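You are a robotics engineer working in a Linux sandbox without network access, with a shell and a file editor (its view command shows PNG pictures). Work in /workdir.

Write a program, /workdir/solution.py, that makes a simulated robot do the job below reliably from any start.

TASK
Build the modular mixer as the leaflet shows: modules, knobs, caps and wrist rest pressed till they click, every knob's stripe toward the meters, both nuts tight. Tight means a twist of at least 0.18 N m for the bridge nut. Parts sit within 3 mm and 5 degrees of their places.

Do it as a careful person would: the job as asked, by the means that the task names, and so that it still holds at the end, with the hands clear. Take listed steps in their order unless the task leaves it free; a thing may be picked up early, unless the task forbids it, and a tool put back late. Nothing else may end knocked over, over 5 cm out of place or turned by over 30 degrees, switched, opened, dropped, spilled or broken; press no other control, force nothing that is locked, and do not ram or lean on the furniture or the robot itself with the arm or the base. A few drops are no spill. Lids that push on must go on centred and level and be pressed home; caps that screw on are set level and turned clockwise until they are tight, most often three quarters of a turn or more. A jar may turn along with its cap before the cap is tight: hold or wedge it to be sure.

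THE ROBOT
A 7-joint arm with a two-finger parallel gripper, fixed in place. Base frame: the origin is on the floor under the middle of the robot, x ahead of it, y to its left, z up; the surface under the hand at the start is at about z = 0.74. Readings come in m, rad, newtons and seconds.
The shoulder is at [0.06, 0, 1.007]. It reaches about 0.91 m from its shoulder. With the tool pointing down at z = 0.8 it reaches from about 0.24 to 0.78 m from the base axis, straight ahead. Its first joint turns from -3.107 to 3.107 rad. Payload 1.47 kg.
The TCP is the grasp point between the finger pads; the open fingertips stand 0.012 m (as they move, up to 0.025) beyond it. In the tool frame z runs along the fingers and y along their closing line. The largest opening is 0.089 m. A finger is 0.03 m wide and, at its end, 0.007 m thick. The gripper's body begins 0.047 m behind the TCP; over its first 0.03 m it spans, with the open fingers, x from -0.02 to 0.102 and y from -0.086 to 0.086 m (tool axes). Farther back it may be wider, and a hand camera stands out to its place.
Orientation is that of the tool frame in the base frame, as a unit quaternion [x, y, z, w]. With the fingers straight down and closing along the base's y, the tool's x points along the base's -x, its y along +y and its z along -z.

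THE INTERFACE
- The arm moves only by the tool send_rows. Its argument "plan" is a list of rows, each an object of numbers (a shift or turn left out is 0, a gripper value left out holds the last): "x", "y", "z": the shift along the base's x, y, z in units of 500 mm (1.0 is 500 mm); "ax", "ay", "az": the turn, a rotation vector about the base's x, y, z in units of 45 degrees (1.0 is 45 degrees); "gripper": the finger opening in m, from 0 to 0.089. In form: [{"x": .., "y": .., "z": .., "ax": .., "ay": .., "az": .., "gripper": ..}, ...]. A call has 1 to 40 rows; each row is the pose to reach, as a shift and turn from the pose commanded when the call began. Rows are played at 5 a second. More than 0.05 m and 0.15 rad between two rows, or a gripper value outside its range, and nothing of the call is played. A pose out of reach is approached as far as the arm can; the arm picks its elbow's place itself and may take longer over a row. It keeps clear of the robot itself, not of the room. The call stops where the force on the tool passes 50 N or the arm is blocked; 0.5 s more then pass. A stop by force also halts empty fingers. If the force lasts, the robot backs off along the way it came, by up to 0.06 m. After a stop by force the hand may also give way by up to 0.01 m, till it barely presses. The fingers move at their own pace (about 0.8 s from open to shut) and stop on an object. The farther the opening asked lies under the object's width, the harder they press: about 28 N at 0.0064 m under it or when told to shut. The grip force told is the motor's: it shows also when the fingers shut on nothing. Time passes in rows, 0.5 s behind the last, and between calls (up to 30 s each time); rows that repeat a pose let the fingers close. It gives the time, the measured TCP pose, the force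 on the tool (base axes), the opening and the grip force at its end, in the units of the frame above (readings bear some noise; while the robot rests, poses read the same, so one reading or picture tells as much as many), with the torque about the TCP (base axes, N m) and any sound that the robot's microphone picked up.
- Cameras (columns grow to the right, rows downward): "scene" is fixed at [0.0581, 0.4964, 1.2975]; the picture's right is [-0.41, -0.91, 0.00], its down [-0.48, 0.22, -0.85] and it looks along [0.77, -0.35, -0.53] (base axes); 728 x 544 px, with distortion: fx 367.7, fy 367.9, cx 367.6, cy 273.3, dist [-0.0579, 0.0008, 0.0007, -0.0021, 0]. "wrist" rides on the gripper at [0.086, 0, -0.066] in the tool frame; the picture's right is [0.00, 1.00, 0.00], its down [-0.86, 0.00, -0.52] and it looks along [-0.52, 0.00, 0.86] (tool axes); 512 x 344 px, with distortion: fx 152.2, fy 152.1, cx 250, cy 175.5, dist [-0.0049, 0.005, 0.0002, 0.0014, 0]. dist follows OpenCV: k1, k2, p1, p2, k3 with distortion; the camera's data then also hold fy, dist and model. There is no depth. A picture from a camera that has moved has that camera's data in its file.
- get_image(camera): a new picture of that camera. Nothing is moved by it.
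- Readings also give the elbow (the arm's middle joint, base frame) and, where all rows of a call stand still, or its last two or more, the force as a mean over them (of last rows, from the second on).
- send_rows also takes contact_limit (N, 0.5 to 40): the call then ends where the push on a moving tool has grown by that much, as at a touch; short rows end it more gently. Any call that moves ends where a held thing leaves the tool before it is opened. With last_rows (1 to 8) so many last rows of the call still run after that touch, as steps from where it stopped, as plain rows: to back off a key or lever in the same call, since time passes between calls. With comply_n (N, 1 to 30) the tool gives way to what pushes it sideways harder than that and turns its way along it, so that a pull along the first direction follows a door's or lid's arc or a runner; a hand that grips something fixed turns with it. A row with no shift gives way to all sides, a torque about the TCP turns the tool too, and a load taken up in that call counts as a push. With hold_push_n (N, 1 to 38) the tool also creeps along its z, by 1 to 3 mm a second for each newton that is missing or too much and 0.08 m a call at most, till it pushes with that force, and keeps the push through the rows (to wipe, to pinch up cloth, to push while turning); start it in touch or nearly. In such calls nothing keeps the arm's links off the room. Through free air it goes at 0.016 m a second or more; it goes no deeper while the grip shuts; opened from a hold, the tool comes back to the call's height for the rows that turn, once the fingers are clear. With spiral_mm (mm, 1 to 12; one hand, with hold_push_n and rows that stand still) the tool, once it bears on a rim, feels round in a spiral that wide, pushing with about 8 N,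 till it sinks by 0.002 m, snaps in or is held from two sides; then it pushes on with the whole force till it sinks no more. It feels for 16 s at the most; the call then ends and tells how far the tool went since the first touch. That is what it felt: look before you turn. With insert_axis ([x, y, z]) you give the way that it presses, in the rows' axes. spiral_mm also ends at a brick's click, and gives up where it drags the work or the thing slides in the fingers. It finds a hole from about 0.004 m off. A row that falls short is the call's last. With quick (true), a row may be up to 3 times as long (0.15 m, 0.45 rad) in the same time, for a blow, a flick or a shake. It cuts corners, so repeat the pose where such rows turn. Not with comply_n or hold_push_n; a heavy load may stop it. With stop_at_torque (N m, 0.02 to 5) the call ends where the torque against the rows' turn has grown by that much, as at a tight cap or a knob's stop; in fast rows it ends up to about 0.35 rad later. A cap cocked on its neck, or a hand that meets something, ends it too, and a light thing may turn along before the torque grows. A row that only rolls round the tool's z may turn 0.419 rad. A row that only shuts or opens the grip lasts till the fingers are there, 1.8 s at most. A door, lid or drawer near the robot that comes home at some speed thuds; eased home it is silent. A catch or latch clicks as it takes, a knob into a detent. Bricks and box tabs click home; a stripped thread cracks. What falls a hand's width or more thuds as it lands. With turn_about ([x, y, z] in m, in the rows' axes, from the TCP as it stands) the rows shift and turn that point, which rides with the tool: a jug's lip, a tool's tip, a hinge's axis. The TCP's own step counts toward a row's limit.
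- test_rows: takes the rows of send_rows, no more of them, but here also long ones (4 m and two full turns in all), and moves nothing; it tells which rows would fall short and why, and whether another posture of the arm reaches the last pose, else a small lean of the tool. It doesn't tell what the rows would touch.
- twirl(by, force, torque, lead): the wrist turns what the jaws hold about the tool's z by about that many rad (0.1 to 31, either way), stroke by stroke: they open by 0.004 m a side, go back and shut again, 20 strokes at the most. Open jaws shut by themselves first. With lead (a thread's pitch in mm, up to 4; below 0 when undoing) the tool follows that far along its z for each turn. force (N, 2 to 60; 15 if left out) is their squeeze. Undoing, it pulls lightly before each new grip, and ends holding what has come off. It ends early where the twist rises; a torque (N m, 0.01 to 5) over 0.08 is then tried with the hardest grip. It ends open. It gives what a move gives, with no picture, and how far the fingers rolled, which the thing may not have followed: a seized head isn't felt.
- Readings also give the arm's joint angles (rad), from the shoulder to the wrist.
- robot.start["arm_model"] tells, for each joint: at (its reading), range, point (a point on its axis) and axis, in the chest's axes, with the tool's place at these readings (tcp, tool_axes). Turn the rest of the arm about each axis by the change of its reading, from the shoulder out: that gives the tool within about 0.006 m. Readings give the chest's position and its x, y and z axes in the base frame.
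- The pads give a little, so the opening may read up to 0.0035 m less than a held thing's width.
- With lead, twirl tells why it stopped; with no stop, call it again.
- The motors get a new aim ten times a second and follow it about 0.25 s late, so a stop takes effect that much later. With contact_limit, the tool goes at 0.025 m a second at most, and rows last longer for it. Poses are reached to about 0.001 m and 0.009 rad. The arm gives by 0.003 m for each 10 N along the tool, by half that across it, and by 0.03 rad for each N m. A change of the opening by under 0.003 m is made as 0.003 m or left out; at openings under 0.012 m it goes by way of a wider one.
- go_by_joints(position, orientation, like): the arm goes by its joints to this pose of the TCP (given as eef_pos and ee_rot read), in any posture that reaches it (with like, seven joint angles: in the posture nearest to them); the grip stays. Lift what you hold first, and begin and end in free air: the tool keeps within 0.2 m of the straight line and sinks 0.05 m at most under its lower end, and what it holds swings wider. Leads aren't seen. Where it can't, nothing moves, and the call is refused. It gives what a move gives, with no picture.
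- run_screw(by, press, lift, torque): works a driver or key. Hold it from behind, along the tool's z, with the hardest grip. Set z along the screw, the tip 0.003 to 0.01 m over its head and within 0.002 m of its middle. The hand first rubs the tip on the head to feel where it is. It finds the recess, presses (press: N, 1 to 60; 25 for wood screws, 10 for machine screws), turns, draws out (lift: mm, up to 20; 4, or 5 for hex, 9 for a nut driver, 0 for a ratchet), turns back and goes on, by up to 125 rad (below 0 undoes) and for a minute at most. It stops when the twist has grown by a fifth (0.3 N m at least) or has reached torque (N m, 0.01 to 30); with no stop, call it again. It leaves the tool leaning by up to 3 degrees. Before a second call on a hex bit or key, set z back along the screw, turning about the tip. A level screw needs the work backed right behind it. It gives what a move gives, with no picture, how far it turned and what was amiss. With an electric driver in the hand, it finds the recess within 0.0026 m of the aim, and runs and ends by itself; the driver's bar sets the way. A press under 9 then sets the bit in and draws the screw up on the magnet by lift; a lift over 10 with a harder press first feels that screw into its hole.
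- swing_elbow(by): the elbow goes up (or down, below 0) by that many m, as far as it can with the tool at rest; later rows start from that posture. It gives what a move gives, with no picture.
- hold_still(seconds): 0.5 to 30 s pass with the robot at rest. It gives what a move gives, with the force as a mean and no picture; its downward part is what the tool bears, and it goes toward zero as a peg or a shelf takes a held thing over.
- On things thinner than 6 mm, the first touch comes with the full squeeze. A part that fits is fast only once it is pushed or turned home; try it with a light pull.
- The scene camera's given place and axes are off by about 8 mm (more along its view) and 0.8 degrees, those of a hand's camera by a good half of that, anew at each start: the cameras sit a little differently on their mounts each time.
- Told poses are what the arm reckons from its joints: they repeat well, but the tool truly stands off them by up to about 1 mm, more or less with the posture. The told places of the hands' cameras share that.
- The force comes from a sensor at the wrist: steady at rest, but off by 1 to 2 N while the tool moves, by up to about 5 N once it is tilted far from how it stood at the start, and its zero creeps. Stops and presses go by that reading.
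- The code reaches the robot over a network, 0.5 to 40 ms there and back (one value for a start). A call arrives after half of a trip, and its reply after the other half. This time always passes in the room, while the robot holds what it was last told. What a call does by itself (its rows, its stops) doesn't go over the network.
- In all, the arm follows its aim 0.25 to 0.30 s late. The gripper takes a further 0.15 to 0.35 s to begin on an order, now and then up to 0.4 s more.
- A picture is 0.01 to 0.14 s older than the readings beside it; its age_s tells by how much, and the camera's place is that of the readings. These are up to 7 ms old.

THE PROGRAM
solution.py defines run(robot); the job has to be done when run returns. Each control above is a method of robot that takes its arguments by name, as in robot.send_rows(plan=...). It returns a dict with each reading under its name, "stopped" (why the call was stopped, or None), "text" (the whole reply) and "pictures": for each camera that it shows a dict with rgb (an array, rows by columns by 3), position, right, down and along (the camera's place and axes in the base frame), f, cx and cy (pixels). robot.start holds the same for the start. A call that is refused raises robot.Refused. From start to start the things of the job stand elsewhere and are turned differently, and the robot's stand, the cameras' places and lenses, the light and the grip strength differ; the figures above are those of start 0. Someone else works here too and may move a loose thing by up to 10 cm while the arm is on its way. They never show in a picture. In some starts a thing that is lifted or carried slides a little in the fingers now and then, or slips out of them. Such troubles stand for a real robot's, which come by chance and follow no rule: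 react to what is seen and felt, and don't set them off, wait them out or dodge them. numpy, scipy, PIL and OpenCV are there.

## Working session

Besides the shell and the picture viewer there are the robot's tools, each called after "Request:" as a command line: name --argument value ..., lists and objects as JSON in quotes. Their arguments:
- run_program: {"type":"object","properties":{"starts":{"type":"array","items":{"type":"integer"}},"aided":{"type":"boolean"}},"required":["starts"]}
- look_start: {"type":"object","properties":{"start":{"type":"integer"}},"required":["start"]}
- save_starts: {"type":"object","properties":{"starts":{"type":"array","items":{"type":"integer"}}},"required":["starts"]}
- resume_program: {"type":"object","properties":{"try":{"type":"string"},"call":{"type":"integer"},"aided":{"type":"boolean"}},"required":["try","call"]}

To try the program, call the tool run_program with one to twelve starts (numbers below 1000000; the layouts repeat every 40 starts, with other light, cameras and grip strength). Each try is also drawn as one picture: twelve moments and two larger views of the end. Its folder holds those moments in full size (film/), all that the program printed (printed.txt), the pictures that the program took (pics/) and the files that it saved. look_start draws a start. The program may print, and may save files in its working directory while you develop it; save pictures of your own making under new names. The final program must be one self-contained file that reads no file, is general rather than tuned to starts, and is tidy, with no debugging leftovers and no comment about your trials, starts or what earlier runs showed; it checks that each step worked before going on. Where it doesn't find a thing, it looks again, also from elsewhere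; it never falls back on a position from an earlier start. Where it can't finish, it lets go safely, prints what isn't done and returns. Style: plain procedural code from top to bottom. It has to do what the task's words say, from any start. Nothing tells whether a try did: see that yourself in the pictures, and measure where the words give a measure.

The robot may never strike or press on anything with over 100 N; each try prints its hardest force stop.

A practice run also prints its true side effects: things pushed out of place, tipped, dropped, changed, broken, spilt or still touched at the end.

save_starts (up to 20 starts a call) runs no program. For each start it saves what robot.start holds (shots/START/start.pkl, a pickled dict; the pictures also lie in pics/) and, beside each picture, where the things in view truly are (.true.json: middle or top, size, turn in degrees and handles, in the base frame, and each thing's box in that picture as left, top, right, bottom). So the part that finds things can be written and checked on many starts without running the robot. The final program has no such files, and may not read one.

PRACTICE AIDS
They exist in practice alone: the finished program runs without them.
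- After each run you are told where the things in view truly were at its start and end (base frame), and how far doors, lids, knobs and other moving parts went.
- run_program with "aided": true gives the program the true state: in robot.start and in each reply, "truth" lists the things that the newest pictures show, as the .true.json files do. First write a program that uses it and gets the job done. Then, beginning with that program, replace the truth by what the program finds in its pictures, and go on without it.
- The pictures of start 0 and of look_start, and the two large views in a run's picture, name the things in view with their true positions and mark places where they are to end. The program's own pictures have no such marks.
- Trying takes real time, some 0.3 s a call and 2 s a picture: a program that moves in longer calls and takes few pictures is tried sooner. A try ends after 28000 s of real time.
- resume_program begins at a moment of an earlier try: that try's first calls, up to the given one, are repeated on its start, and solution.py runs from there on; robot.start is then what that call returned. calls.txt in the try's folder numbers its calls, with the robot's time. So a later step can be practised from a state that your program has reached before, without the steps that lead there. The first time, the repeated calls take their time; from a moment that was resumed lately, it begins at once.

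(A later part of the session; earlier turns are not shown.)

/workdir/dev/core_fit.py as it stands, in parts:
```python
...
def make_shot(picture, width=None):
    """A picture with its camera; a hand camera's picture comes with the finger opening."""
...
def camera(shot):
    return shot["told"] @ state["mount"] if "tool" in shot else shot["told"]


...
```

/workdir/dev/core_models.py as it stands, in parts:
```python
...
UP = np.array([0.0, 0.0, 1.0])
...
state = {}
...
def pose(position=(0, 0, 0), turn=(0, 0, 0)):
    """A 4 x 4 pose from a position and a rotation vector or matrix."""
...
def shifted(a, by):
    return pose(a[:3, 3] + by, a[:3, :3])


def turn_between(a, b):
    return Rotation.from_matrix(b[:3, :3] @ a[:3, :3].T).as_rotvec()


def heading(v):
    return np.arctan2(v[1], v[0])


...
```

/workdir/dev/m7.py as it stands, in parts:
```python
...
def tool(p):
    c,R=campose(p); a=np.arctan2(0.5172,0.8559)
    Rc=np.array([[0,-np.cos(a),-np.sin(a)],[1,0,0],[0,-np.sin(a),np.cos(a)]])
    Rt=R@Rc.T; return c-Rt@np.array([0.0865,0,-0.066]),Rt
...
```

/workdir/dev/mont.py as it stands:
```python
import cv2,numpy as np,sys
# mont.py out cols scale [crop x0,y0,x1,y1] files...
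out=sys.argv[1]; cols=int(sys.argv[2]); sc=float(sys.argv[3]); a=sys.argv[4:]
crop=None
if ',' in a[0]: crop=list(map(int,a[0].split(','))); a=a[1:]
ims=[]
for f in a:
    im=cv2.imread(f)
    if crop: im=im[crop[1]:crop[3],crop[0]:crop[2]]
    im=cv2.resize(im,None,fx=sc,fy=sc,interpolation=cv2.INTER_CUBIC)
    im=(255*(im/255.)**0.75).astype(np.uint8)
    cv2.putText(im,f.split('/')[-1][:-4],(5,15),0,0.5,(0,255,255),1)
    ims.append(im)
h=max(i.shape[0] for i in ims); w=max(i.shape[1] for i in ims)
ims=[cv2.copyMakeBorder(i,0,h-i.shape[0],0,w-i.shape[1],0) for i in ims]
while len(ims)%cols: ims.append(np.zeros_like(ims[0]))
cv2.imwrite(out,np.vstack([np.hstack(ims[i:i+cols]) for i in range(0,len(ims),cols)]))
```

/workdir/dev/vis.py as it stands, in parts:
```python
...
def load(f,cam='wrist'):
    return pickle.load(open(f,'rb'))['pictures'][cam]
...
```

View /workdir/v/t.png

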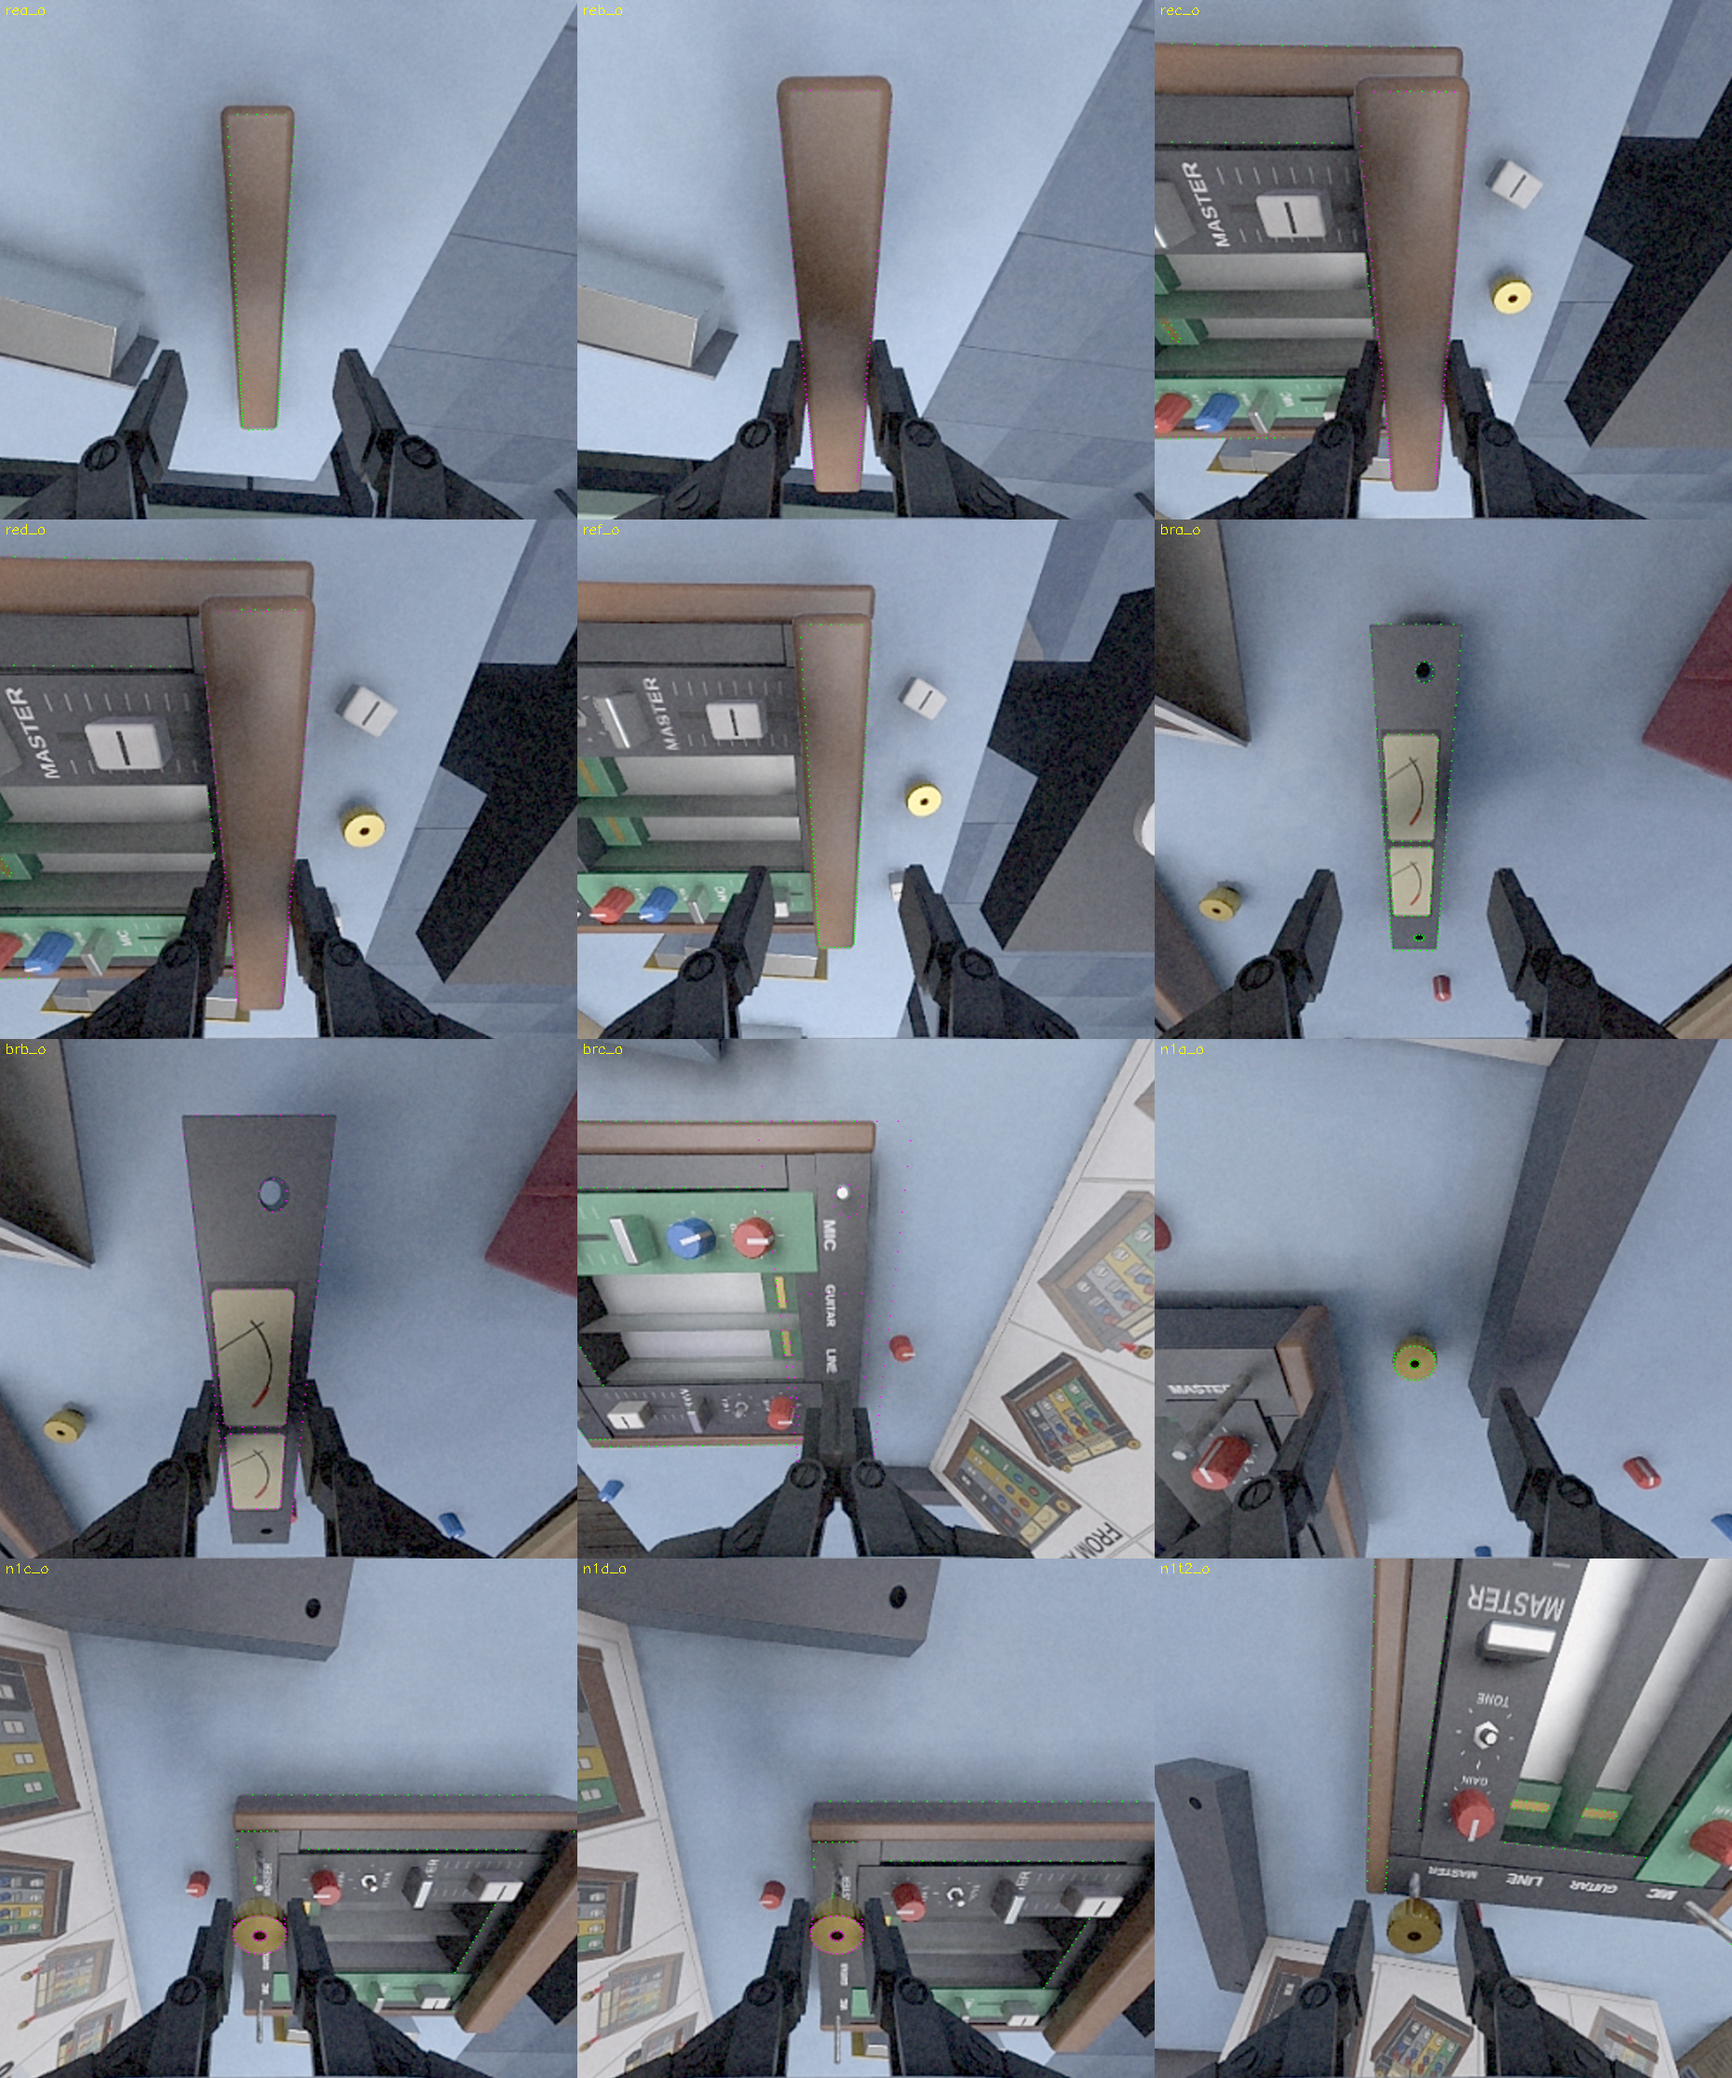

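```bash
cd /workdir
ls -l --time-style=full-iso runs/010_start6/solution.py runs/010_start6/film.png dev/e4.py; python3 - <<'EOF'
import json,numpy as np
S=np.array([0.06,0,1.007])
def stretch(p):
    d=p+[0,0,0.247]-S; return np.hypot(np.hypot(d[0],d[1])-0.076,d[2])
for k in range(40):
    th={}
    for c in ('scene','wrist'):
        for t in json.load(open(f'shots/{k}/pics/000_{c}.true.json'))['things']: th[(t['name'],*t['centre'])]=t
    f=[t for t in th.values() if 'frame' in t['name']][0]
    a=np.radians(f['yaw']); R=np.array([[np.cos(a),-np.sin(a)],[np.sin(a),np.cos(a)]])
    def at(x,y,z): return np.r_[np.array(f['centre'][:2])+R@[x/1e3,y/1e3],0.74+z/1e3]
    nut=max(stretch(at(s*88,107,130)) for s in(-1,1)); kn=max(stretch(at(s*66,y,100)) for s in(-1,1) for y in(59,-61)); 
    ly=[t for t in th.values() if 'module' in t['name'] and t['tilt']>10]
    print(k,f['centre'][:2],f['yaw'],'nut %.3f knob %.3f br %.3f rest %.3f'%(nut,kn,stretch(at(0,103,140)),stretch(at(0,-107,100))),'lying',len(ly),'othertilt',[t['name'] for t in th.values() if 'module' not in t['name'] and t['tilt']>5],len(th))
EOF
```

```text
-rw-r--r-- 1 agent agent    2794 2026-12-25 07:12:39.420731498 +0000 dev/e4.py
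-rw-r--r-- 1 agent agent 1277788 1970-01-01 00:00:00.000000000 +0000 runs/010_start6/film.png
-rw-r--r-- 1 agent agent   29190 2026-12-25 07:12:56.208344183 +0000 runs/010_start6/solution.py
0 [0.57, 0.153] -174.0 nut 0.546 knob 0.540 br 0.463 rest 0.493 lying 0 othertilt [] 16
1 [0.478, 0.05] -90.0 nut 0.480 knob 0.423 br 0.463 rest 0.252 lying 1 othertilt [] 16
2 [0.633, 0.045] -84.0 nut 0.623 knob 0.568 br 0.614 rest 0.400 lying 1 othertilt [] 16
3 [0.507, -0.057] -167.0 nut 0.510 knob 0.465 br 0.437 rest 0.359 lying 1 othertilt [] 16
4 [0.542, 0.113] -88.0 nut 0.556 knob 0.499 br 0.534 rest 0.325 lying 1 othertilt [] 16
5 [0.478, 0.0] -90.0 nut 0.469 knob 0.413 br 0.461 rest 0.248 lying 2 othertilt [] 16
6 [0.478, 0.0] -90.0 nut 0.469 knob 0.413 br 0.461 rest 0.248 lying 2 othertilt [] 16
7 [0.548, -0.044] -101.0 nut 0.545 knob 0.489 br 0.530 rest 0.318 lying 1 othertilt [] 16
8 [0.584, 0.063] -88.0 nut 0.581 knob 0.525 br 0.567 rest 0.354 lying 2 othertilt [] 16
9 [0.491, 0.107] 90.0 nut 0.322 knob 0.453 br 0.295 rest 0.479 lying 3 othertilt [] 16
10 [0.447, 0.016] -90.0 nut 0.443 knob 0.386 br 0.431 rest 0.220 lying 1 othertilt [] 16
11 [0.485, 0.121] -88.0 nut 0.506 knob 0.449 br 0.482 rest 0.275 lying 2 othertilt [] 16
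12 [0.486, -0.006] -93.0 nut 0.480 knob 0.423 br 0.469 rest 0.256 lying 2 othertilt [] 16
13 [0.623, 0.026] -90.0 nut 0.614 knob 0.559 br 0.603 rest 0.389 lying 2 othertilt [] 16
14 [0.467, -0.015] 8.0 nut 0.429 knob 0.417 br 0.348 rest 0.372 lying 2 othertilt [] 16
15 [0.529, 0.058] -88.0 nut 0.528 knob 0.471 br 0.513 rest 0.301 lying 2 othertilt [] 16
16 [0.534, 0.036] 92.0 nut 0.326 knob 0.474 br 0.320 rest 0.513 lying 2 othertilt [] 16
17 [0.528, 0.0] -90.0 nut 0.518 knob 0.462 br 0.509 rest 0.296 lying 2 othertilt [] 16
18 [0.538, 0.098] -91.0 nut 0.550 knob 0.493 br 0.527 rest 0.318 lying 2 othertilt [] 16
19 [0.628, -0.006] 6.0 nut 0.588 knob 0.572 br 0.504 rest 0.520 lying 3 othertilt [] 16
20 [0.537, 0.008] 92.0 nut 0.326 knob 0.474 br 0.321 rest 0.514 lying 1 othertilt [] 16
21 [0.474, 0.009] -96.0 nut 0.473 knob 0.416 br 0.456 rest 0.246 lying 1 othertilt [] 16
22 [0.574, 0.107] -99.0 nut 0.592 knob 0.535 br 0.559 rest 0.360 lying 2 othertilt [] 16
23 [0.427, -0.05] -90.0 nut 0.432 knob 0.374 br 0.414 rest 0.205 lying 2 othertilt [] 16
24 [0.467, 0.009] -95.0 nut 0.466 knob 0.409 br 0.450 rest 0.239 lying 2 othertilt [] 16
25 [0.505, -0.004] 180.0 nut 0.481 knob 0.446 br 0.400 rest 0.389 lying 1 othertilt [] 16
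26 [0.501, 0.049] 91.0 nut 0.304 knob 0.445 br 0.291 rest 0.481 lying 1 othertilt [] 16
27 [0.578, 0.0] -90.0 nut 0.566 knob 0.511 br 0.558 rest 0.344 lying 2 othertilt [] 16
28 [0.585, 0.011] -87.0 nut 0.575 knob 0.520 br 0.565 rest 0.351 lying 1 othertilt [] 16
29 [0.521, -0.055] -76.0 nut 0.533 knob 0.475 br 0.500 rest 0.301 lying 1 othertilt [] 16
30 [0.424, 0.156] -89.0 nut 0.467 knob 0.409 br 0.434 rest 0.238 lying 2 othertilt [] 16
31 [0.578, 0.05] -90.0 nut 0.575 knob 0.519 br 0.560 rest 0.347 lying 3 othertilt [] 16
32 [0.428, 0.05] -90.0 nut 0.433 knob 0.375 br 0.415 rest 0.206 lying 2 othertilt [] 16
33 [0.571, 0.12] 1.0 nut 0.574 knob 0.534 br 0.495 rest 0.444 lying 2 othertilt [] 16
34 [0.586, -0.007] -87.0 nut 0.578 knob 0.523 br 0.566 rest 0.353 lying 3 othertilt [] 16
35 [0.371, 0.447] -45.0 nut 0.603 knob 0.547 br 0.583 rest 0.372 lying 1 othertilt [] 16
36 [0.607, 0.009] -93.0 nut 0.599 knob 0.544 br 0.586 rest 0.373 lying 2 othertilt [] 16
37 [0.511, 0.087] -174.0 nut 0.486 knob 0.464 br 0.404 rest 0.412 lying 1 othertilt [] 16
38 [0.582, -0.047] -89.0 nut 0.579 knob 0.523 br 0.564 rest 0.351 lying 1 othertilt [] 16
39 [0.592, 0.067] -91.0 nut 0.593 knob 0.537 br 0.575 rest 0.363 lying 3 othertilt [] 16
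```

```bash
cd /workdir/dev; cat > core_arm.py <<'EOF'


# ---------------------------------------------------------------- the arm

SHOULDER = np.array([0.06, 0.0, 1.007])
WIDE = 0.089


def wrist(position, axis):
    """The wrist's distance from the shoulder, and where the tool's x points when the last joint is at zero."""
    p = position - 0.247 * axis - SHOULDER
    out = p - axis * (p @ axis)
    return np.hypot(np.linalg.norm(out) - 0.076, p @ axis), out / np.linalg.norm(out)


def spin_of(tool):
    out = wrist(tool[:3, 3], tool[:3, 2])[1]
    return np.arctan2(np.cross(tool[:3, 0], out) @ tool[:3, 2], out @ tool[:3, 0])


def tool_at(position, axis, spin):
    axis = axis / np.linalg.norm(axis)
    out = wrist(position, axis)[1]
    x = out * np.cos(spin) + np.cross(out, axis) * np.sin(spin)
    return pose(position, np.column_stack([x, np.cross(axis, x), axis]))


def reachable(tool):
    stretch = wrist(tool[:3, 3], tool[:3, 2])[0]
    behind_tool = tool[:3, 3] - 0.2 * tool[:3, 2]
    return (0.16 < stretch < 0.636 and abs(spin_of(tool)) < 2.75
            and min(np.hypot(*tool[:2, 3]), np.hypot(*behind_tool[:2])) > 0.24)


def take_reading(reply):
    state["reply"], state["width"] = reply, reply["width"]
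    state["tool"] = pose(reply["eef_pos"] + state["bias"], Rotation.from_quat(reply["ee_rot"]).as_matrix())
    if "heard" in reply["text"]:
        state["heard"] += reply["text"].split("heard")[1].splitlines()[0]
    return reply


def play(poses, opening=None, **limits):
    """Send poses as rows; returns why the arm stopped early, or None."""
    for first in range(0, len(poses), 40):
        rows, aim = [], state["aim"]
        for target in poses[first:first + 40]:
            values = np.r_[(target[:3, 3] - aim[:3, 3]) / 0.5, turn_between(aim, target) / (np.pi / 4)]
            rows.append(dict(zip(("x", "y", "z", "ax", "ay", "az"), values.tolist())))
            if opening is not None:
                rows[-1]["gripper"] = float(opening)
        reply = take_reading(state["robot"].send_rows(plan=rows, **limits))
        stopped = reply["stopped"] or ("out of reach" if "out of reach" in reply["text"] else None)
        astray = np.linalg.norm(state["tool"][:3, 3] - target[:3, 3]) > 0.002
        state["aim"] = state["tool"] if stopped or astray or "hold_push_n" in limits else target
        if stopped:
            return stopped
    return None


def straight(a, b, step=0.04, turn_step=0.13):
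    shift, turn = b[:3, 3] - a[:3, 3], turn_between(a, b)
    count = int(max(np.linalg.norm(shift) / step, np.linalg.norm(turn) / turn_step)) + 1
    return [pose(a[:3, 3] + shift * s, pose(turn=turn * s)[:3, :3] @ a[:3, :3]) for s in np.arange(1, count + 1) / count]


def move(target, opening=None, step=0.04, **limits):
    return play(straight(state["aim"], target, step) + [target], opening, **limits)


def set_grip(opening):
    return play([state["aim"]] * 3, opening)


def sweep(a, b):
    """Poses from a to b on an arc round the base, with the last joint kept within its range."""
    ends = np.array([[heading(t[:3, 3]), np.hypot(*t[:2, 3]), t[2, 3], *t[:3, 2], spin_of(t)] for t in (a, b)])
    count = int(max(np.linalg.norm(a[:3, 3] - b[:3, 3]) / 0.02, np.linalg.norm(turn_between(a, b)) / 0.12)) + 1
    while True:
        poses = [tool_at(np.array([v[1] * np.cos(v[0]), v[1] * np.sin(v[0]), v[2]]), v[3:6], v[6])
                 for v in np.linspace(ends[0], ends[1], count + 1)]
        if max(np.linalg.norm(turn_between(p, q)) for p, q in zip(poses, poses[1:])) < 0.13:
            return poses
        count += count // 4 + 1


def look():
    """A picture from the hand's camera."""
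    shot = make_shot(state["robot"].get_image(camera="wrist")["pictures"]["wrist"], state["width"])
    change = shot["tool"][:3, 3] - state["tool"][:3, 3]
    state["bias"], state["aim"], state["tool"] = state["bias"] + change, shifted(state["aim"], change), shot["tool"]
    return shot
EOF
cat > s1.py <<'EOF'
def run(robot):
    import pickle
    state.update(robot=robot,bias=np.zeros(3),heard='',mount=np.eye(4)); take_reading(robot.start); state['aim']=state['tool']
    pics=[{'pictures':robot.start['pictures'],'width':state['width']}]
    a0=heading(state['tool'][:3,3]); print('start',state['tool'][:3,3],a0,spin_of(state['tool']))
    base=0.8 if a0>1.0 else 0.0
    def view(az,r,z,tilt,spin):
        p=np.array([r*np.cos(az),r*np.sin(az),z]); out=np.array([np.cos(az),np.sin(az),0])
        play(sweep(state['aim'],tool_at(p,out*np.sin(tilt)-UP*np.cos(tilt),spin))[1:]); play([state['aim']])
        r=robot.get_image(camera='wrist'); pics.append({'pictures':r['pictures'],'width':state['width'],'eef':state['reply']['eef_pos'],'q':state['reply']['joint angles']})
    for az in (0.9,0.45,0,-0.45,-0.9): view(base+az,0.55,1.0,0.4,0)
    for az in (-0.8,-0.27,0.27,0.8): view(base+az,0.34,1.0,0.25,0)
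    pickle.dump(pics,open('survey.pkl','wb'))
EOF
cat core_models.py core_fit.py core_arm.py s1.py > ../solution.py
```

```text
(no output)
```

Request:
run_program --starts '[0,6,9,16,19,35]'

```text
start 0: the program ran to its end; ended at 34 s after 27 calls; force stops 0; side effects: none; picture: runs/011_start0/film.png
truly, at the start (base frame, m): mixer frame middle [0.57, 0.153, 0.783], turned -174.0 degrees; meter bridge middle [0.852, -0.179, 0.755], turned -172.0 degrees; microphone module middle [0.657, 0.479, 0.768], turned -85.0 degrees; guitar module middle [0.663, 0.341, 0.768], turned -96.0 degrees; line module middle [0.601, 0.579, 0.768], turned -95.0 degrees; master module middle [0.655, 0.41, 0.768], turned -90.0 degrees; push-on knob middle [0.816, -0.068, 0.749], turned -1.0 degrees; push-on knob middle [0.596, -0.329, 0.749], turned -43.0 degrees; push-on knob middle [0.754, -0.103, 0.749], turned -80.0 degrees; push-on knob middle [0.607, -0.171, 0.749], turned 56.0 degrees; push-on knob middle [0.651, -0.147, 0.749], turned -114.0 degrees; push-on knob middle [0.539, -0.266, 0.749], turned 93.0 degrees; push-on knob middle [0.626, -0.033, 0.749], turned 113.0 degrees; push-on knob middle [0.541, -0.045, 0.749], turned -104.0 degrees; fader cap middle [0.511, -0.091, 0.748], turned 123.0 degrees; fader cap middle [0.561, -0.22, 0.748], turned -50.0 degrees
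truly, at the end (base frame, m): mixer frame middle [0.57, 0.153, 0.783], turned -174.0 degrees; meter bridge middle [0.852, -0.179, 0.755], turned -172.0 degrees; microphone module middle [0.657, 0.479, 0.768], turned -85.0 degrees; guitar module middle [0.663, 0.341, 0.768], turned -96.0 degrees; line module middle [0.601, 0.579, 0.768], turned -95.0 degrees; master module middle [0.655, 0.41, 0.768], turned -90.0 degrees; push-on knob middle [0.816, -0.068, 0.749], turned -1.0 degrees; push-on knob middle [0.596, -0.329, 0.749], turned -43.0 degrees; push-on knob middle [0.754, -0.103, 0.749], turned -80.0 degrees; push-on knob middle [0.607, -0.171, 0.749], turned 56.0 degrees; push-on knob middle [0.651, -0.147, 0.749], turned -114.0 degrees; push-on knob middle [0.539, -0.266, 0.749], turned 93.0 degrees; push-on knob middle [0.626, -0.033, 0.749], turned 113.0 degrees; push-on knob middle [0.541, -0.045, 0.749], turned -104.0 degrees; fader cap middle [0.511, -0.091, 0.748], turned 123.0 degrees; fader cap middle [0.561, -0.22, 0.748], turned -50.0 degrees
start [0.4469 0.2918 0.9942] 0.5784409763281476 2.4974089257197303

start 6: the program ran to its end; ended at 34 s after 27 calls; force stops 0; side effects: none; picture: runs/011_start6/film.png
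truly, at the start (base frame, m): mixer frame middle [0.478, 0.0, 0.783], turned -90.0 degrees; meter bridge middle [0.653, -0.315, 0.755], turned -177.0 degrees; microphone module middle [0.565, 0.341, 0.768], turned -95.0 degrees; guitar module middle [0.472, 0.183, 0.761], turned -98.0 degrees; line module middle [0.511, 0.452, 0.761], turned -101.0 degrees; master module middle [0.505, 0.26, 0.768], turned -90.0 degrees; push-on knob middle [0.479, -0.229, 0.749], turned 91.0 degrees; push-on knob middle [0.451, -0.356, 0.749], turned -68.0 degrees; push-on knob middle [0.67, -0.097, 0.749], turned -10.0 degrees; push-on knob middle [0.641, -0.035, 0.749], turned -89.0 degrees; push-on knob middle [0.359, -0.486, 0.749], turned -151.0 degrees; push-on knob middle [0.29, -0.245, 0.749], turned 137.0 degrees; push-on knob middle [0.429, -0.542, 0.749], turned 90.0 degrees; push-on knob middle [0.42, -0.221, 0.749], turned -121.0 degrees; fader cap middle [0.625, -0.23, 0.748], turned -44.0 degrees; fader cap middle [0.334, -0.189, 0.748], turned -47.0 degrees
truly, at the end (base frame, m): mixer frame middle [0.478, 0.0, 0.783], turned -90.0 degrees; meter bridge middle [0.653, -0.315, 0.755], turned -177.0 degrees; microphone module middle [0.565, 0.341, 0.768], turned -95.0 degrees; guitar module middle [0.472, 0.183, 0.761], turned -98.0 degrees; line module middle [0.511, 0.452, 0.761], turned -101.0 degrees; master module middle [0.505, 0.26, 0.768], turned -90.0 degrees; push-on knob middle [0.479, -0.229, 0.749], turned 91.0 degrees; push-on knob middle [0.451, -0.356, 0.749], turned -68.0 degrees; push-on knob middle [0.67, -0.097, 0.749], turned -10.0 degrees; push-on knob middle [0.641, -0.035, 0.749], turned -89.0 degrees; push-on knob middle [0.429,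 -0.542, 0.749], turned 90.0 degrees; push-on knob middle [0.42, -0.221, 0.749], turned -121.0 degrees; fader cap middle [0.625, -0.23, 0.748], turned -44.0 degrees; fader cap middle [0.334, -0.189, 0.748], turned -47.0 degrees; fader cap middle [0.309, 0.096, 0.748], turned -168.0 degrees; wrist rest middle [0.357, 0.441, 0.749], turned -80.0 degrees
start [0.4039 0.3492 1.0305] 0.7128923711835642 2.3485478350195876

start 9: the program ran to its end; ended at 37 s after 27 calls; force stops 0; side effects: none; picture: runs/011_start9/film.png
truly, at the start (base frame, m): mixer frame middle [0.491, 0.107, 0.783], turned 90.0 degrees; meter bridge middle [0.599, -0.155, 0.755], turned -111.0 degrees; microphone module middle [0.592, 0.458, 0.761], turned -82.0 degrees; guitar module middle [0.508, 0.276, 0.768], turned -87.0 degrees; line module middle [0.428, 0.578, 0.761], turned 120.0 degrees; master module middle [0.5, 0.361, 0.761], turned 87.0 degrees; push-on knob middle [0.376, -0.167, 0.749], turned -110.0 degrees; push-on knob middle [0.471, -0.266, 0.749], turned -1.0 degrees; push-on knob middle [0.325, -0.122, 0.749], turned -51.0 degrees; push-on knob middle [0.453, -0.164, 0.749], turned -79.0 degrees; push-on knob middle [0.353, -0.274, 0.749], turned 99.0 degrees; push-on knob middle [0.287, 0.238, 0.749], turned 94.0 degrees; push-on knob middle [0.345, -0.046, 0.749], turned -16.0 degrees; push-on knob middle [0.521, -0.383, 0.749], turned 62.0 degrees; fader cap middle [0.357, -0.397, 0.748], turned 98.0 degrees; fader cap middle [0.303, 0.103, 0.748], turned -115.0 degrees
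truly, at the end (base frame, m): mixer frame middle [0.491, 0.107, 0.783], turned 90.0 degrees; meter bridge middle [0.599, -0.155, 0.755], turned -111.0 degrees; microphone module middle [0.592, 0.458, 0.761], turned -82.0 degrees; guitar module middle [0.508, 0.276, 0.768], turned -87.0 degrees; line module middle [0.428, 0.578, 0.761], turned 120.0 degrees; master module middle [0.5, 0.361, 0.761], turned 87.0 degrees; push-on knob middle [0.376, -0.167, 0.749], turned -110.0 degrees; push-on knob middle [0.471, -0.266, 0.749], turned -1.0 degrees; push-on knob middle [0.325, -0.122, 0.749], turned -51.0 degrees; push-on knob middle [0.453, -0.164, 0.749], turned -79.0 degrees; push-on knob middle [0.353, -0.274, 0.749], turned 99.0 degrees; push-on knob middle [0.287, 0.238, 0.749], turned 94.0 degrees; push-on knob middle [0.345, -0.046, 0.749], turned -16.0 degrees; push-on knob middle [0.521, -0.383, 0.749], turned 62.0 degrees; fader cap middle [0.357, -0.397, 0.748], turned 98.0 degrees; fader cap middle [0.303, 0.103, 0.748], turned -115.0 degrees
start [ 0.4452 -0.2503  1.0442] -0.5121761474586739 -2.5653634463760477

start 16: the program ran to its end; ended at 16 s after 27 calls; force stops 0; side effects: none; picture: runs/011_start16/film.png
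truly, at the start (base frame, m): mixer frame middle [0.534, 0.036, 0.783], turned 92.0 degrees; meter bridge middle [0.727, -0.313, 0.755], turned -178.0 degrees; microphone module middle [0.577, 0.334, 0.768], turned -83.0 degrees; guitar module middle [0.312, 0.026, 0.761], turned 6.0 degrees; line module middle [0.553, 0.474, 0.761], turned 73.0 degrees; master module middle [0.484, 0.222, 0.768], turned -85.0 degrees; push-on knob middle [0.328, -0.193, 0.749], turned 34.0 degrees; push-on knob middle [0.423, -0.321, 0.749], turned -82.0 degrees; push-on knob middle [0.449, -0.138, 0.749], turned -69.0 degrees; push-on knob middle [0.476, -0.335, 0.749], turned 45.0 degrees; push-on knob middle [0.377, 0.028, 0.749], turned -128.0 degrees; push-on knob middle [0.607, -0.124, 0.749], turned 18.0 degrees; push-on knob middle [0.372, -0.421, 0.749], turned -49.0 degrees; push-on knob middle [0.324, -0.129, 0.749], turned 81.0 degrees; fader cap middle [0.524, -0.176, 0.748], turned -73.0 degrees; fader cap middle [0.431, -0.447, 0.748], turned -68.0 degrees
truly, at the end (base frame, m): mixer frame middle [0.534, 0.036, 0.783], turned 92.0 degrees; meter bridge middle [0.727, -0.313, 0.755], turned -178.0 degrees; microphone module middle [0.577, 0.334, 0.768], turned -83.0 degrees; guitar module middle [0.312, 0.026, 0.761], turned 6.0 degrees; line module middle [0.553, 0.474, 0.761], turned 73.0 degrees; master module middle [0.484, 0.222, 0.768], turned -85.0 degrees; push-on knob middle [0.328, -0.193, 0.749], turned 34.0 degrees; push-on knob middle [0.449, -0.138, 0.749], turned -69.0 degrees; push-on knob middle [0.476, -0.335, 0.749], turned 45.0 degrees; push-on knob middle [0.377, 0.028, 0.749], turned -128.0 degrees; push-on knob middle [0.607, -0.124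, 0.749], turned 18.0 degrees; push-on knob middle [0.372, -0.421, 0.749], turned -49.0 degrees; push-on knob middle [0.324, -0.129, 0.749], turned 81.0 degrees; fader cap middle [0.524, -0.176, 0.748], turned -73.0 degrees; fader cap middle [0.431, -0.447, 0.748], turned -68.0 degrees; fader cap middle [0.493, -0.254, 0.748], turned -84.0 degrees
start [ 0.4332 -0.0619  1.0171] -0.1419293720911449 -2.9752262112657455

start 19: the program ran to its end; ended at 33 s after 27 calls; force stops 0; side effects: none; picture: runs/011_start19/film.png
truly, at the start (base frame, m): mixer frame middle [0.628, -0.006, 0.783], turned 6.0 degrees; meter bridge middle [0.597, -0.264, 0.755], turned -93.0 degrees; microphone module middle [0.622, 0.341, 0.761], turned -89.0 degrees; guitar module middle [0.616, 0.199, 0.761], turned 90.0 degrees; line module middle [0.58, 0.526, 0.761], turned -60.0 degrees; master module middle [0.604, 0.263, 0.768], turned -89.0 degrees; push-on knob middle [0.674, -0.271, 0.749], turned -3.0 degrees; push-on knob middle [0.57, -0.411, 0.749], turned 164.0 degrees; push-on knob middle [0.504, -0.349, 0.749], turned 116.0 degrees; push-on knob middle [0.456, -0.107, 0.749], turned 30.0 degrees; push-on knob middle [0.417, -0.203, 0.749], turned -137.0 degrees; push-on knob middle [0.802, -0.157, 0.749], turned -34.0 degrees; push-on knob middle [0.816, -0.216, 0.749], turned 86.0 degrees; push-on knob middle [0.553, -0.509, 0.749], turned 137.0 degrees; fader cap middle [0.672, -0.38, 0.748], turned 74.0 degrees; fader cap middle [0.459, -0.26, 0.748], turned -23.0 degrees
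truly, at the end (base frame, m): mixer frame middle [0.628, -0.006, 0.783], turned 6.0 degrees; meter bridge middle [0.597, -0.264, 0.755], turned -93.0 degrees; microphone module middle [0.622, 0.341, 0.761], turned -89.0 degrees; guitar module middle [0.616, 0.199, 0.761], turned 90.0 degrees; line module middle [0.58, 0.526, 0.761], turned -60.0 degrees; master module middle [0.604, 0.263, 0.768], turned -89.0 degrees; push-on knob middle [0.674, -0.271, 0.749], turned -3.0 degrees; push-on knob middle [0.57, -0.411, 0.749], turned 164.0 degrees; push-on knob middle [0.504, -0.349, 0.749], turned 116.0 degrees; push-on knob middle [0.456, -0.107, 0.749], turned 30.0 degrees; push-on knob middle [0.417, -0.203, 0.749], turned -137.0 degrees; push-on knob middle [0.802, -0.157, 0.749], turned -34.0 degrees; push-on knob middle [0.816, -0.216, 0.749], turned 86.0 degrees; push-on knob middle [0.553, -0.509, 0.749], turned 137.0 degrees; fader cap middle [0.672, -0.38, 0.748], turned 74.0 degrees; fader cap middle [0.459, -0.26, 0.748], turned -23.0 degrees
start [0.3856 0.1725 1.0134] 0.42065197599751886 2.6543971338517567

start 35: the program ran to its end; ended at 34 s after 27 calls; force stops 0; side effects: none; picture: runs/011_start35/film.png
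truly, at the start (base frame, m): mixer frame middle [0.371, 0.447, 0.783], turned -45.0 degrees; meter bridge middle [0.634, 0.324, 0.755], turned -49.0 degrees; microphone module middle [0.12, 0.665, 0.768], turned -45.0 degrees; guitar module middle [0.218, 0.563, 0.768], turned -43.0 degrees; line module middle [0.035, 0.793, 0.761], turned -82.0 degrees; master module middle [0.161, 0.61, 0.768], turned -44.0 degrees; push-on knob middle [0.437, 0.176, 0.749], turned -174.0 degrees; push-on knob middle [0.607, 0.055, 0.749], turned -129.0 degrees; push-on knob middle [0.678, 0.147, 0.749], turned -74.0 degrees; push-on knob middle [0.556, 0.29, 0.749], turned -177.0 degrees; push-on knob middle [0.462, 0.128, 0.749], turned 14.0 degrees; push-on knob middle [0.464, 0.276, 0.749], turned -80.0 degrees; push-on knob middle [0.518, 0.032, 0.749], turned -53.0 degrees; push-on knob middle [0.434, 0.238, 0.749], turned 136.0 degrees; fader cap middle [0.465, 0.042, 0.748], turned -63.0 degrees; fader cap middle [0.76, 0.246, 0.748], turned 180.0 degrees
truly, at the end (base frame, m): mixer frame middle [0.371, 0.447, 0.783], turned -45.0 degrees; meter bridge middle [0.634, 0.324, 0.755], turned -49.0 degrees; microphone module middle [0.12, 0.665, 0.768], turned -45.0 degrees; guitar module middle [0.218, 0.563, 0.768], turned -43.0 degrees; line module middle [0.035, 0.793, 0.761], turned -82.0 degrees; master module middle [0.161, 0.61, 0.768], turned -44.0 degrees; push-on knob middle [0.437, 0.176, 0.749], turned -174.0 degrees; push-on knob middle [0.607, 0.055, 0.749], turned -129.0 degrees; push-on knob middle [0.678, 0.147, 0.749], turned -74.0 degrees; push-on knob middle [0.556, 0.29, 0.749], turned -177.0 degrees; push-on knob middle [0.462, 0.128, 0.749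], turned 14.0 degrees; push-on knob middle [0.464, 0.276, 0.749], turned -80.0 degrees; push-on knob middle [0.518, 0.032, 0.749], turned -53.0 degrees; push-on knob middle [0.434, 0.238, 0.749], turned 136.0 degrees; fader cap middle [0.465, 0.042, 0.748], turned -63.0 degrees; fader cap middle [0.76, 0.246, 0.748], turned 180.0 degrees
start [0.4495 0.2881 1.0244] 0.5699757728010013 2.5067380218259285
```

```bash
cd /workdir; python3 - <<'EOF'
import pickle
s=pickle.load(open('shots/16/start.pkl','rb')); print(s['joint angles'],s['ee_rot'])
for p in pickle.load(open('runs/011_start16/survey.pkl','rb'))[1:]: print(p['eef'],p['q'])
import json,glob
S={}
for f in glob.glob('shots/*/pics/*.true.json'):
    for t in json.load(open(f))['things']: S.setdefault(t['name'],set()).add(tuple(t['size']))
print(S)
for k in range(40):
    s=pickle.load(open(f'shots/{k}/start.pkl','rb')); print(k,s['eef_pos'],s['joint angles'][6],end='; ')
EOF
ls runs/011_start6/pics | head -30; python3 dev/mont.py v/t.png 3 1.2 runs/011_start6/pics/0*wrist.png
```

```text
[1.272, -0.902, -1.016, 2.175, -0.731, 1.559, -2.644] [-0.001, 1.0, 0.0, 0.0]
[0.4636, 0.0692, 1.0117] [2.529, -1.958, -0.504, 2.07, -1.517, 2.569, -3.061]
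[0.4636, 0.0692, 1.0117] [2.529, -1.958, -0.504, 2.07, -1.517, 2.569, -3.061]
[0.4636, 0.0692, 1.0118] [2.529, -1.958, -0.504, 2.07, -1.517, 2.569, -3.061]
[0.4636, 0.0692, 1.0118] [2.529, -1.958, -0.504, 2.07, -1.517, 2.569, -3.061]
[0.4638, 0.0683, 1.0116] [2.625, -2.004, -0.415, 2.07, -1.578, 2.662, -3.06]
[0.4638, 0.0683, 1.0116] [2.625, -2.004, -0.415, 2.07, -1.578, 2.662, -3.06]
[0.4638, 0.0683, 1.0116] [2.625, -2.004, -0.415, 2.07, -1.578, 2.662, -3.06]
[0.4638, 0.0683, 1.0116] [2.625, -2.004, -0.415, 2.07, -1.578, 2.662, -3.06]
[0.4629, 0.0689, 1.0105] [2.646, -2.014, -0.396, 2.075, -1.592, 2.681, -3.058]
{'mixer frame': {(0.236, 0.249, 0.085)}, 'meter bridge': {(0.208, 0.036, 0.03)}, 'microphone module': {(0.043, 0.19, 0.057)}, 'guitar module': {(0.043, 0.19, 0.057)}, 'line module': {(0.043, 0.19, 0.057)}, 'master module': {(0.043, 0.19, 0.057)}, 'push-on knob': {(0.019, 0.019, 0.018)}, 'fader cap': {(0.016, 0.024, 0.016)}}
0 [0.4469, 0.2918, 0.9942] -2.494; 1 [0.4343, -0.2093, 1.0533] 2.608; 2 [0.2611, -0.2553, 1.0791] 2.236; 3 [0.3944, -0.1758, 1.0912] 2.608; 4 [0.4672, 0.0081, 1.0447] -2.578; 5 [0.4308, -0.1479, 1.0879] 2.7; 6 [0.4039, 0.3492, 1.0305] -2.347; 7 [0.3059, -0.4114, 1.0678] 2.11; 8 [0.4303, 0.1498, 1.0664] -2.368; 9 [0.4452, -0.2503, 1.0442] 2.566; 10 [0.3106, -0.2741, 1.0938] 2.307; 11 [0.4429, -0.2805, 1.0381] 2.51; 12 [0.2504, -0.368, 1.0037] 2.053; 13 [0.3706, 0.128, 1.0926] -2.407; 14 [0.4572, -0.118, 1.0169] 2.773; 15 [0.4557, -0.0815, 1.0762] 2.363; 16 [0.4332, -0.0619, 1.0171] -2.644; 17 [0.4717, 0.2503, 1.0144] -2.594; 18 [0.3431, 0.3136, 1.0319] -2.306; 19 [0.3856, 0.1725, 1.0134] -2.428; 20 [0.4245, 0.0656, 1.0821] -2.435; 21 [0.4604, 0.0441, 1.0085] -2.438; 22 [0.4067, 0.1837, 1.0719] -2.454; 23 [0.3828, -0.2594, 1.0554] 2.475; 24 [0.4078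, -0.2184, 1.0401] 2.553; 25 [0.373, -0.1277, 1.0685] 2.161; 26 [0.337, 0.3236, 1.0421] -2.283; 27 [0.3986, -0.1473, 1.0964] 2.665; 28 [0.4588, -0.0635, 1.0921] 2.409; 29 [0.3961, 0.1347, 1.0921] -2.459; 30 [0.3949, -0.0046, 1.0487] -2.491; 31 [0.3826, -0.0839, 1.0821] 2.749; 32 [0.4179, 0.1986, 1.047] -2.503; 33 [0.3933, 0.2438, 1.0772] -2.485; 34 [0.4325, -0.3137, 1.0228] 2.44; 35 [0.4495, 0.2881, 1.0244] -2.505; 36 [0.4644, 0.0738, 0.9972] -2.447; 37 [0.4543, -0.2809, 1.0372] 2.522; 38 [0.3033, -0.2466, 1.017] 2.339; 39 [0.4607, -0.0478, 1.0133] 2.367; 000_scene.json
000_scene.png
000_wrist.json
000_wrist.png
004_wrist.json
004_wrist.png
007_wrist.json
007_wrist.png
011_wrist.json
011_wrist.png
014_wrist.json
014_wrist.png
018_wrist.json
018_wrist.png
021_wrist.json
021_wrist.png
025_wrist.json
025_wrist.png
028_wrist.json
028_wrist.png
032_wrist.json
032_wrist.png
```

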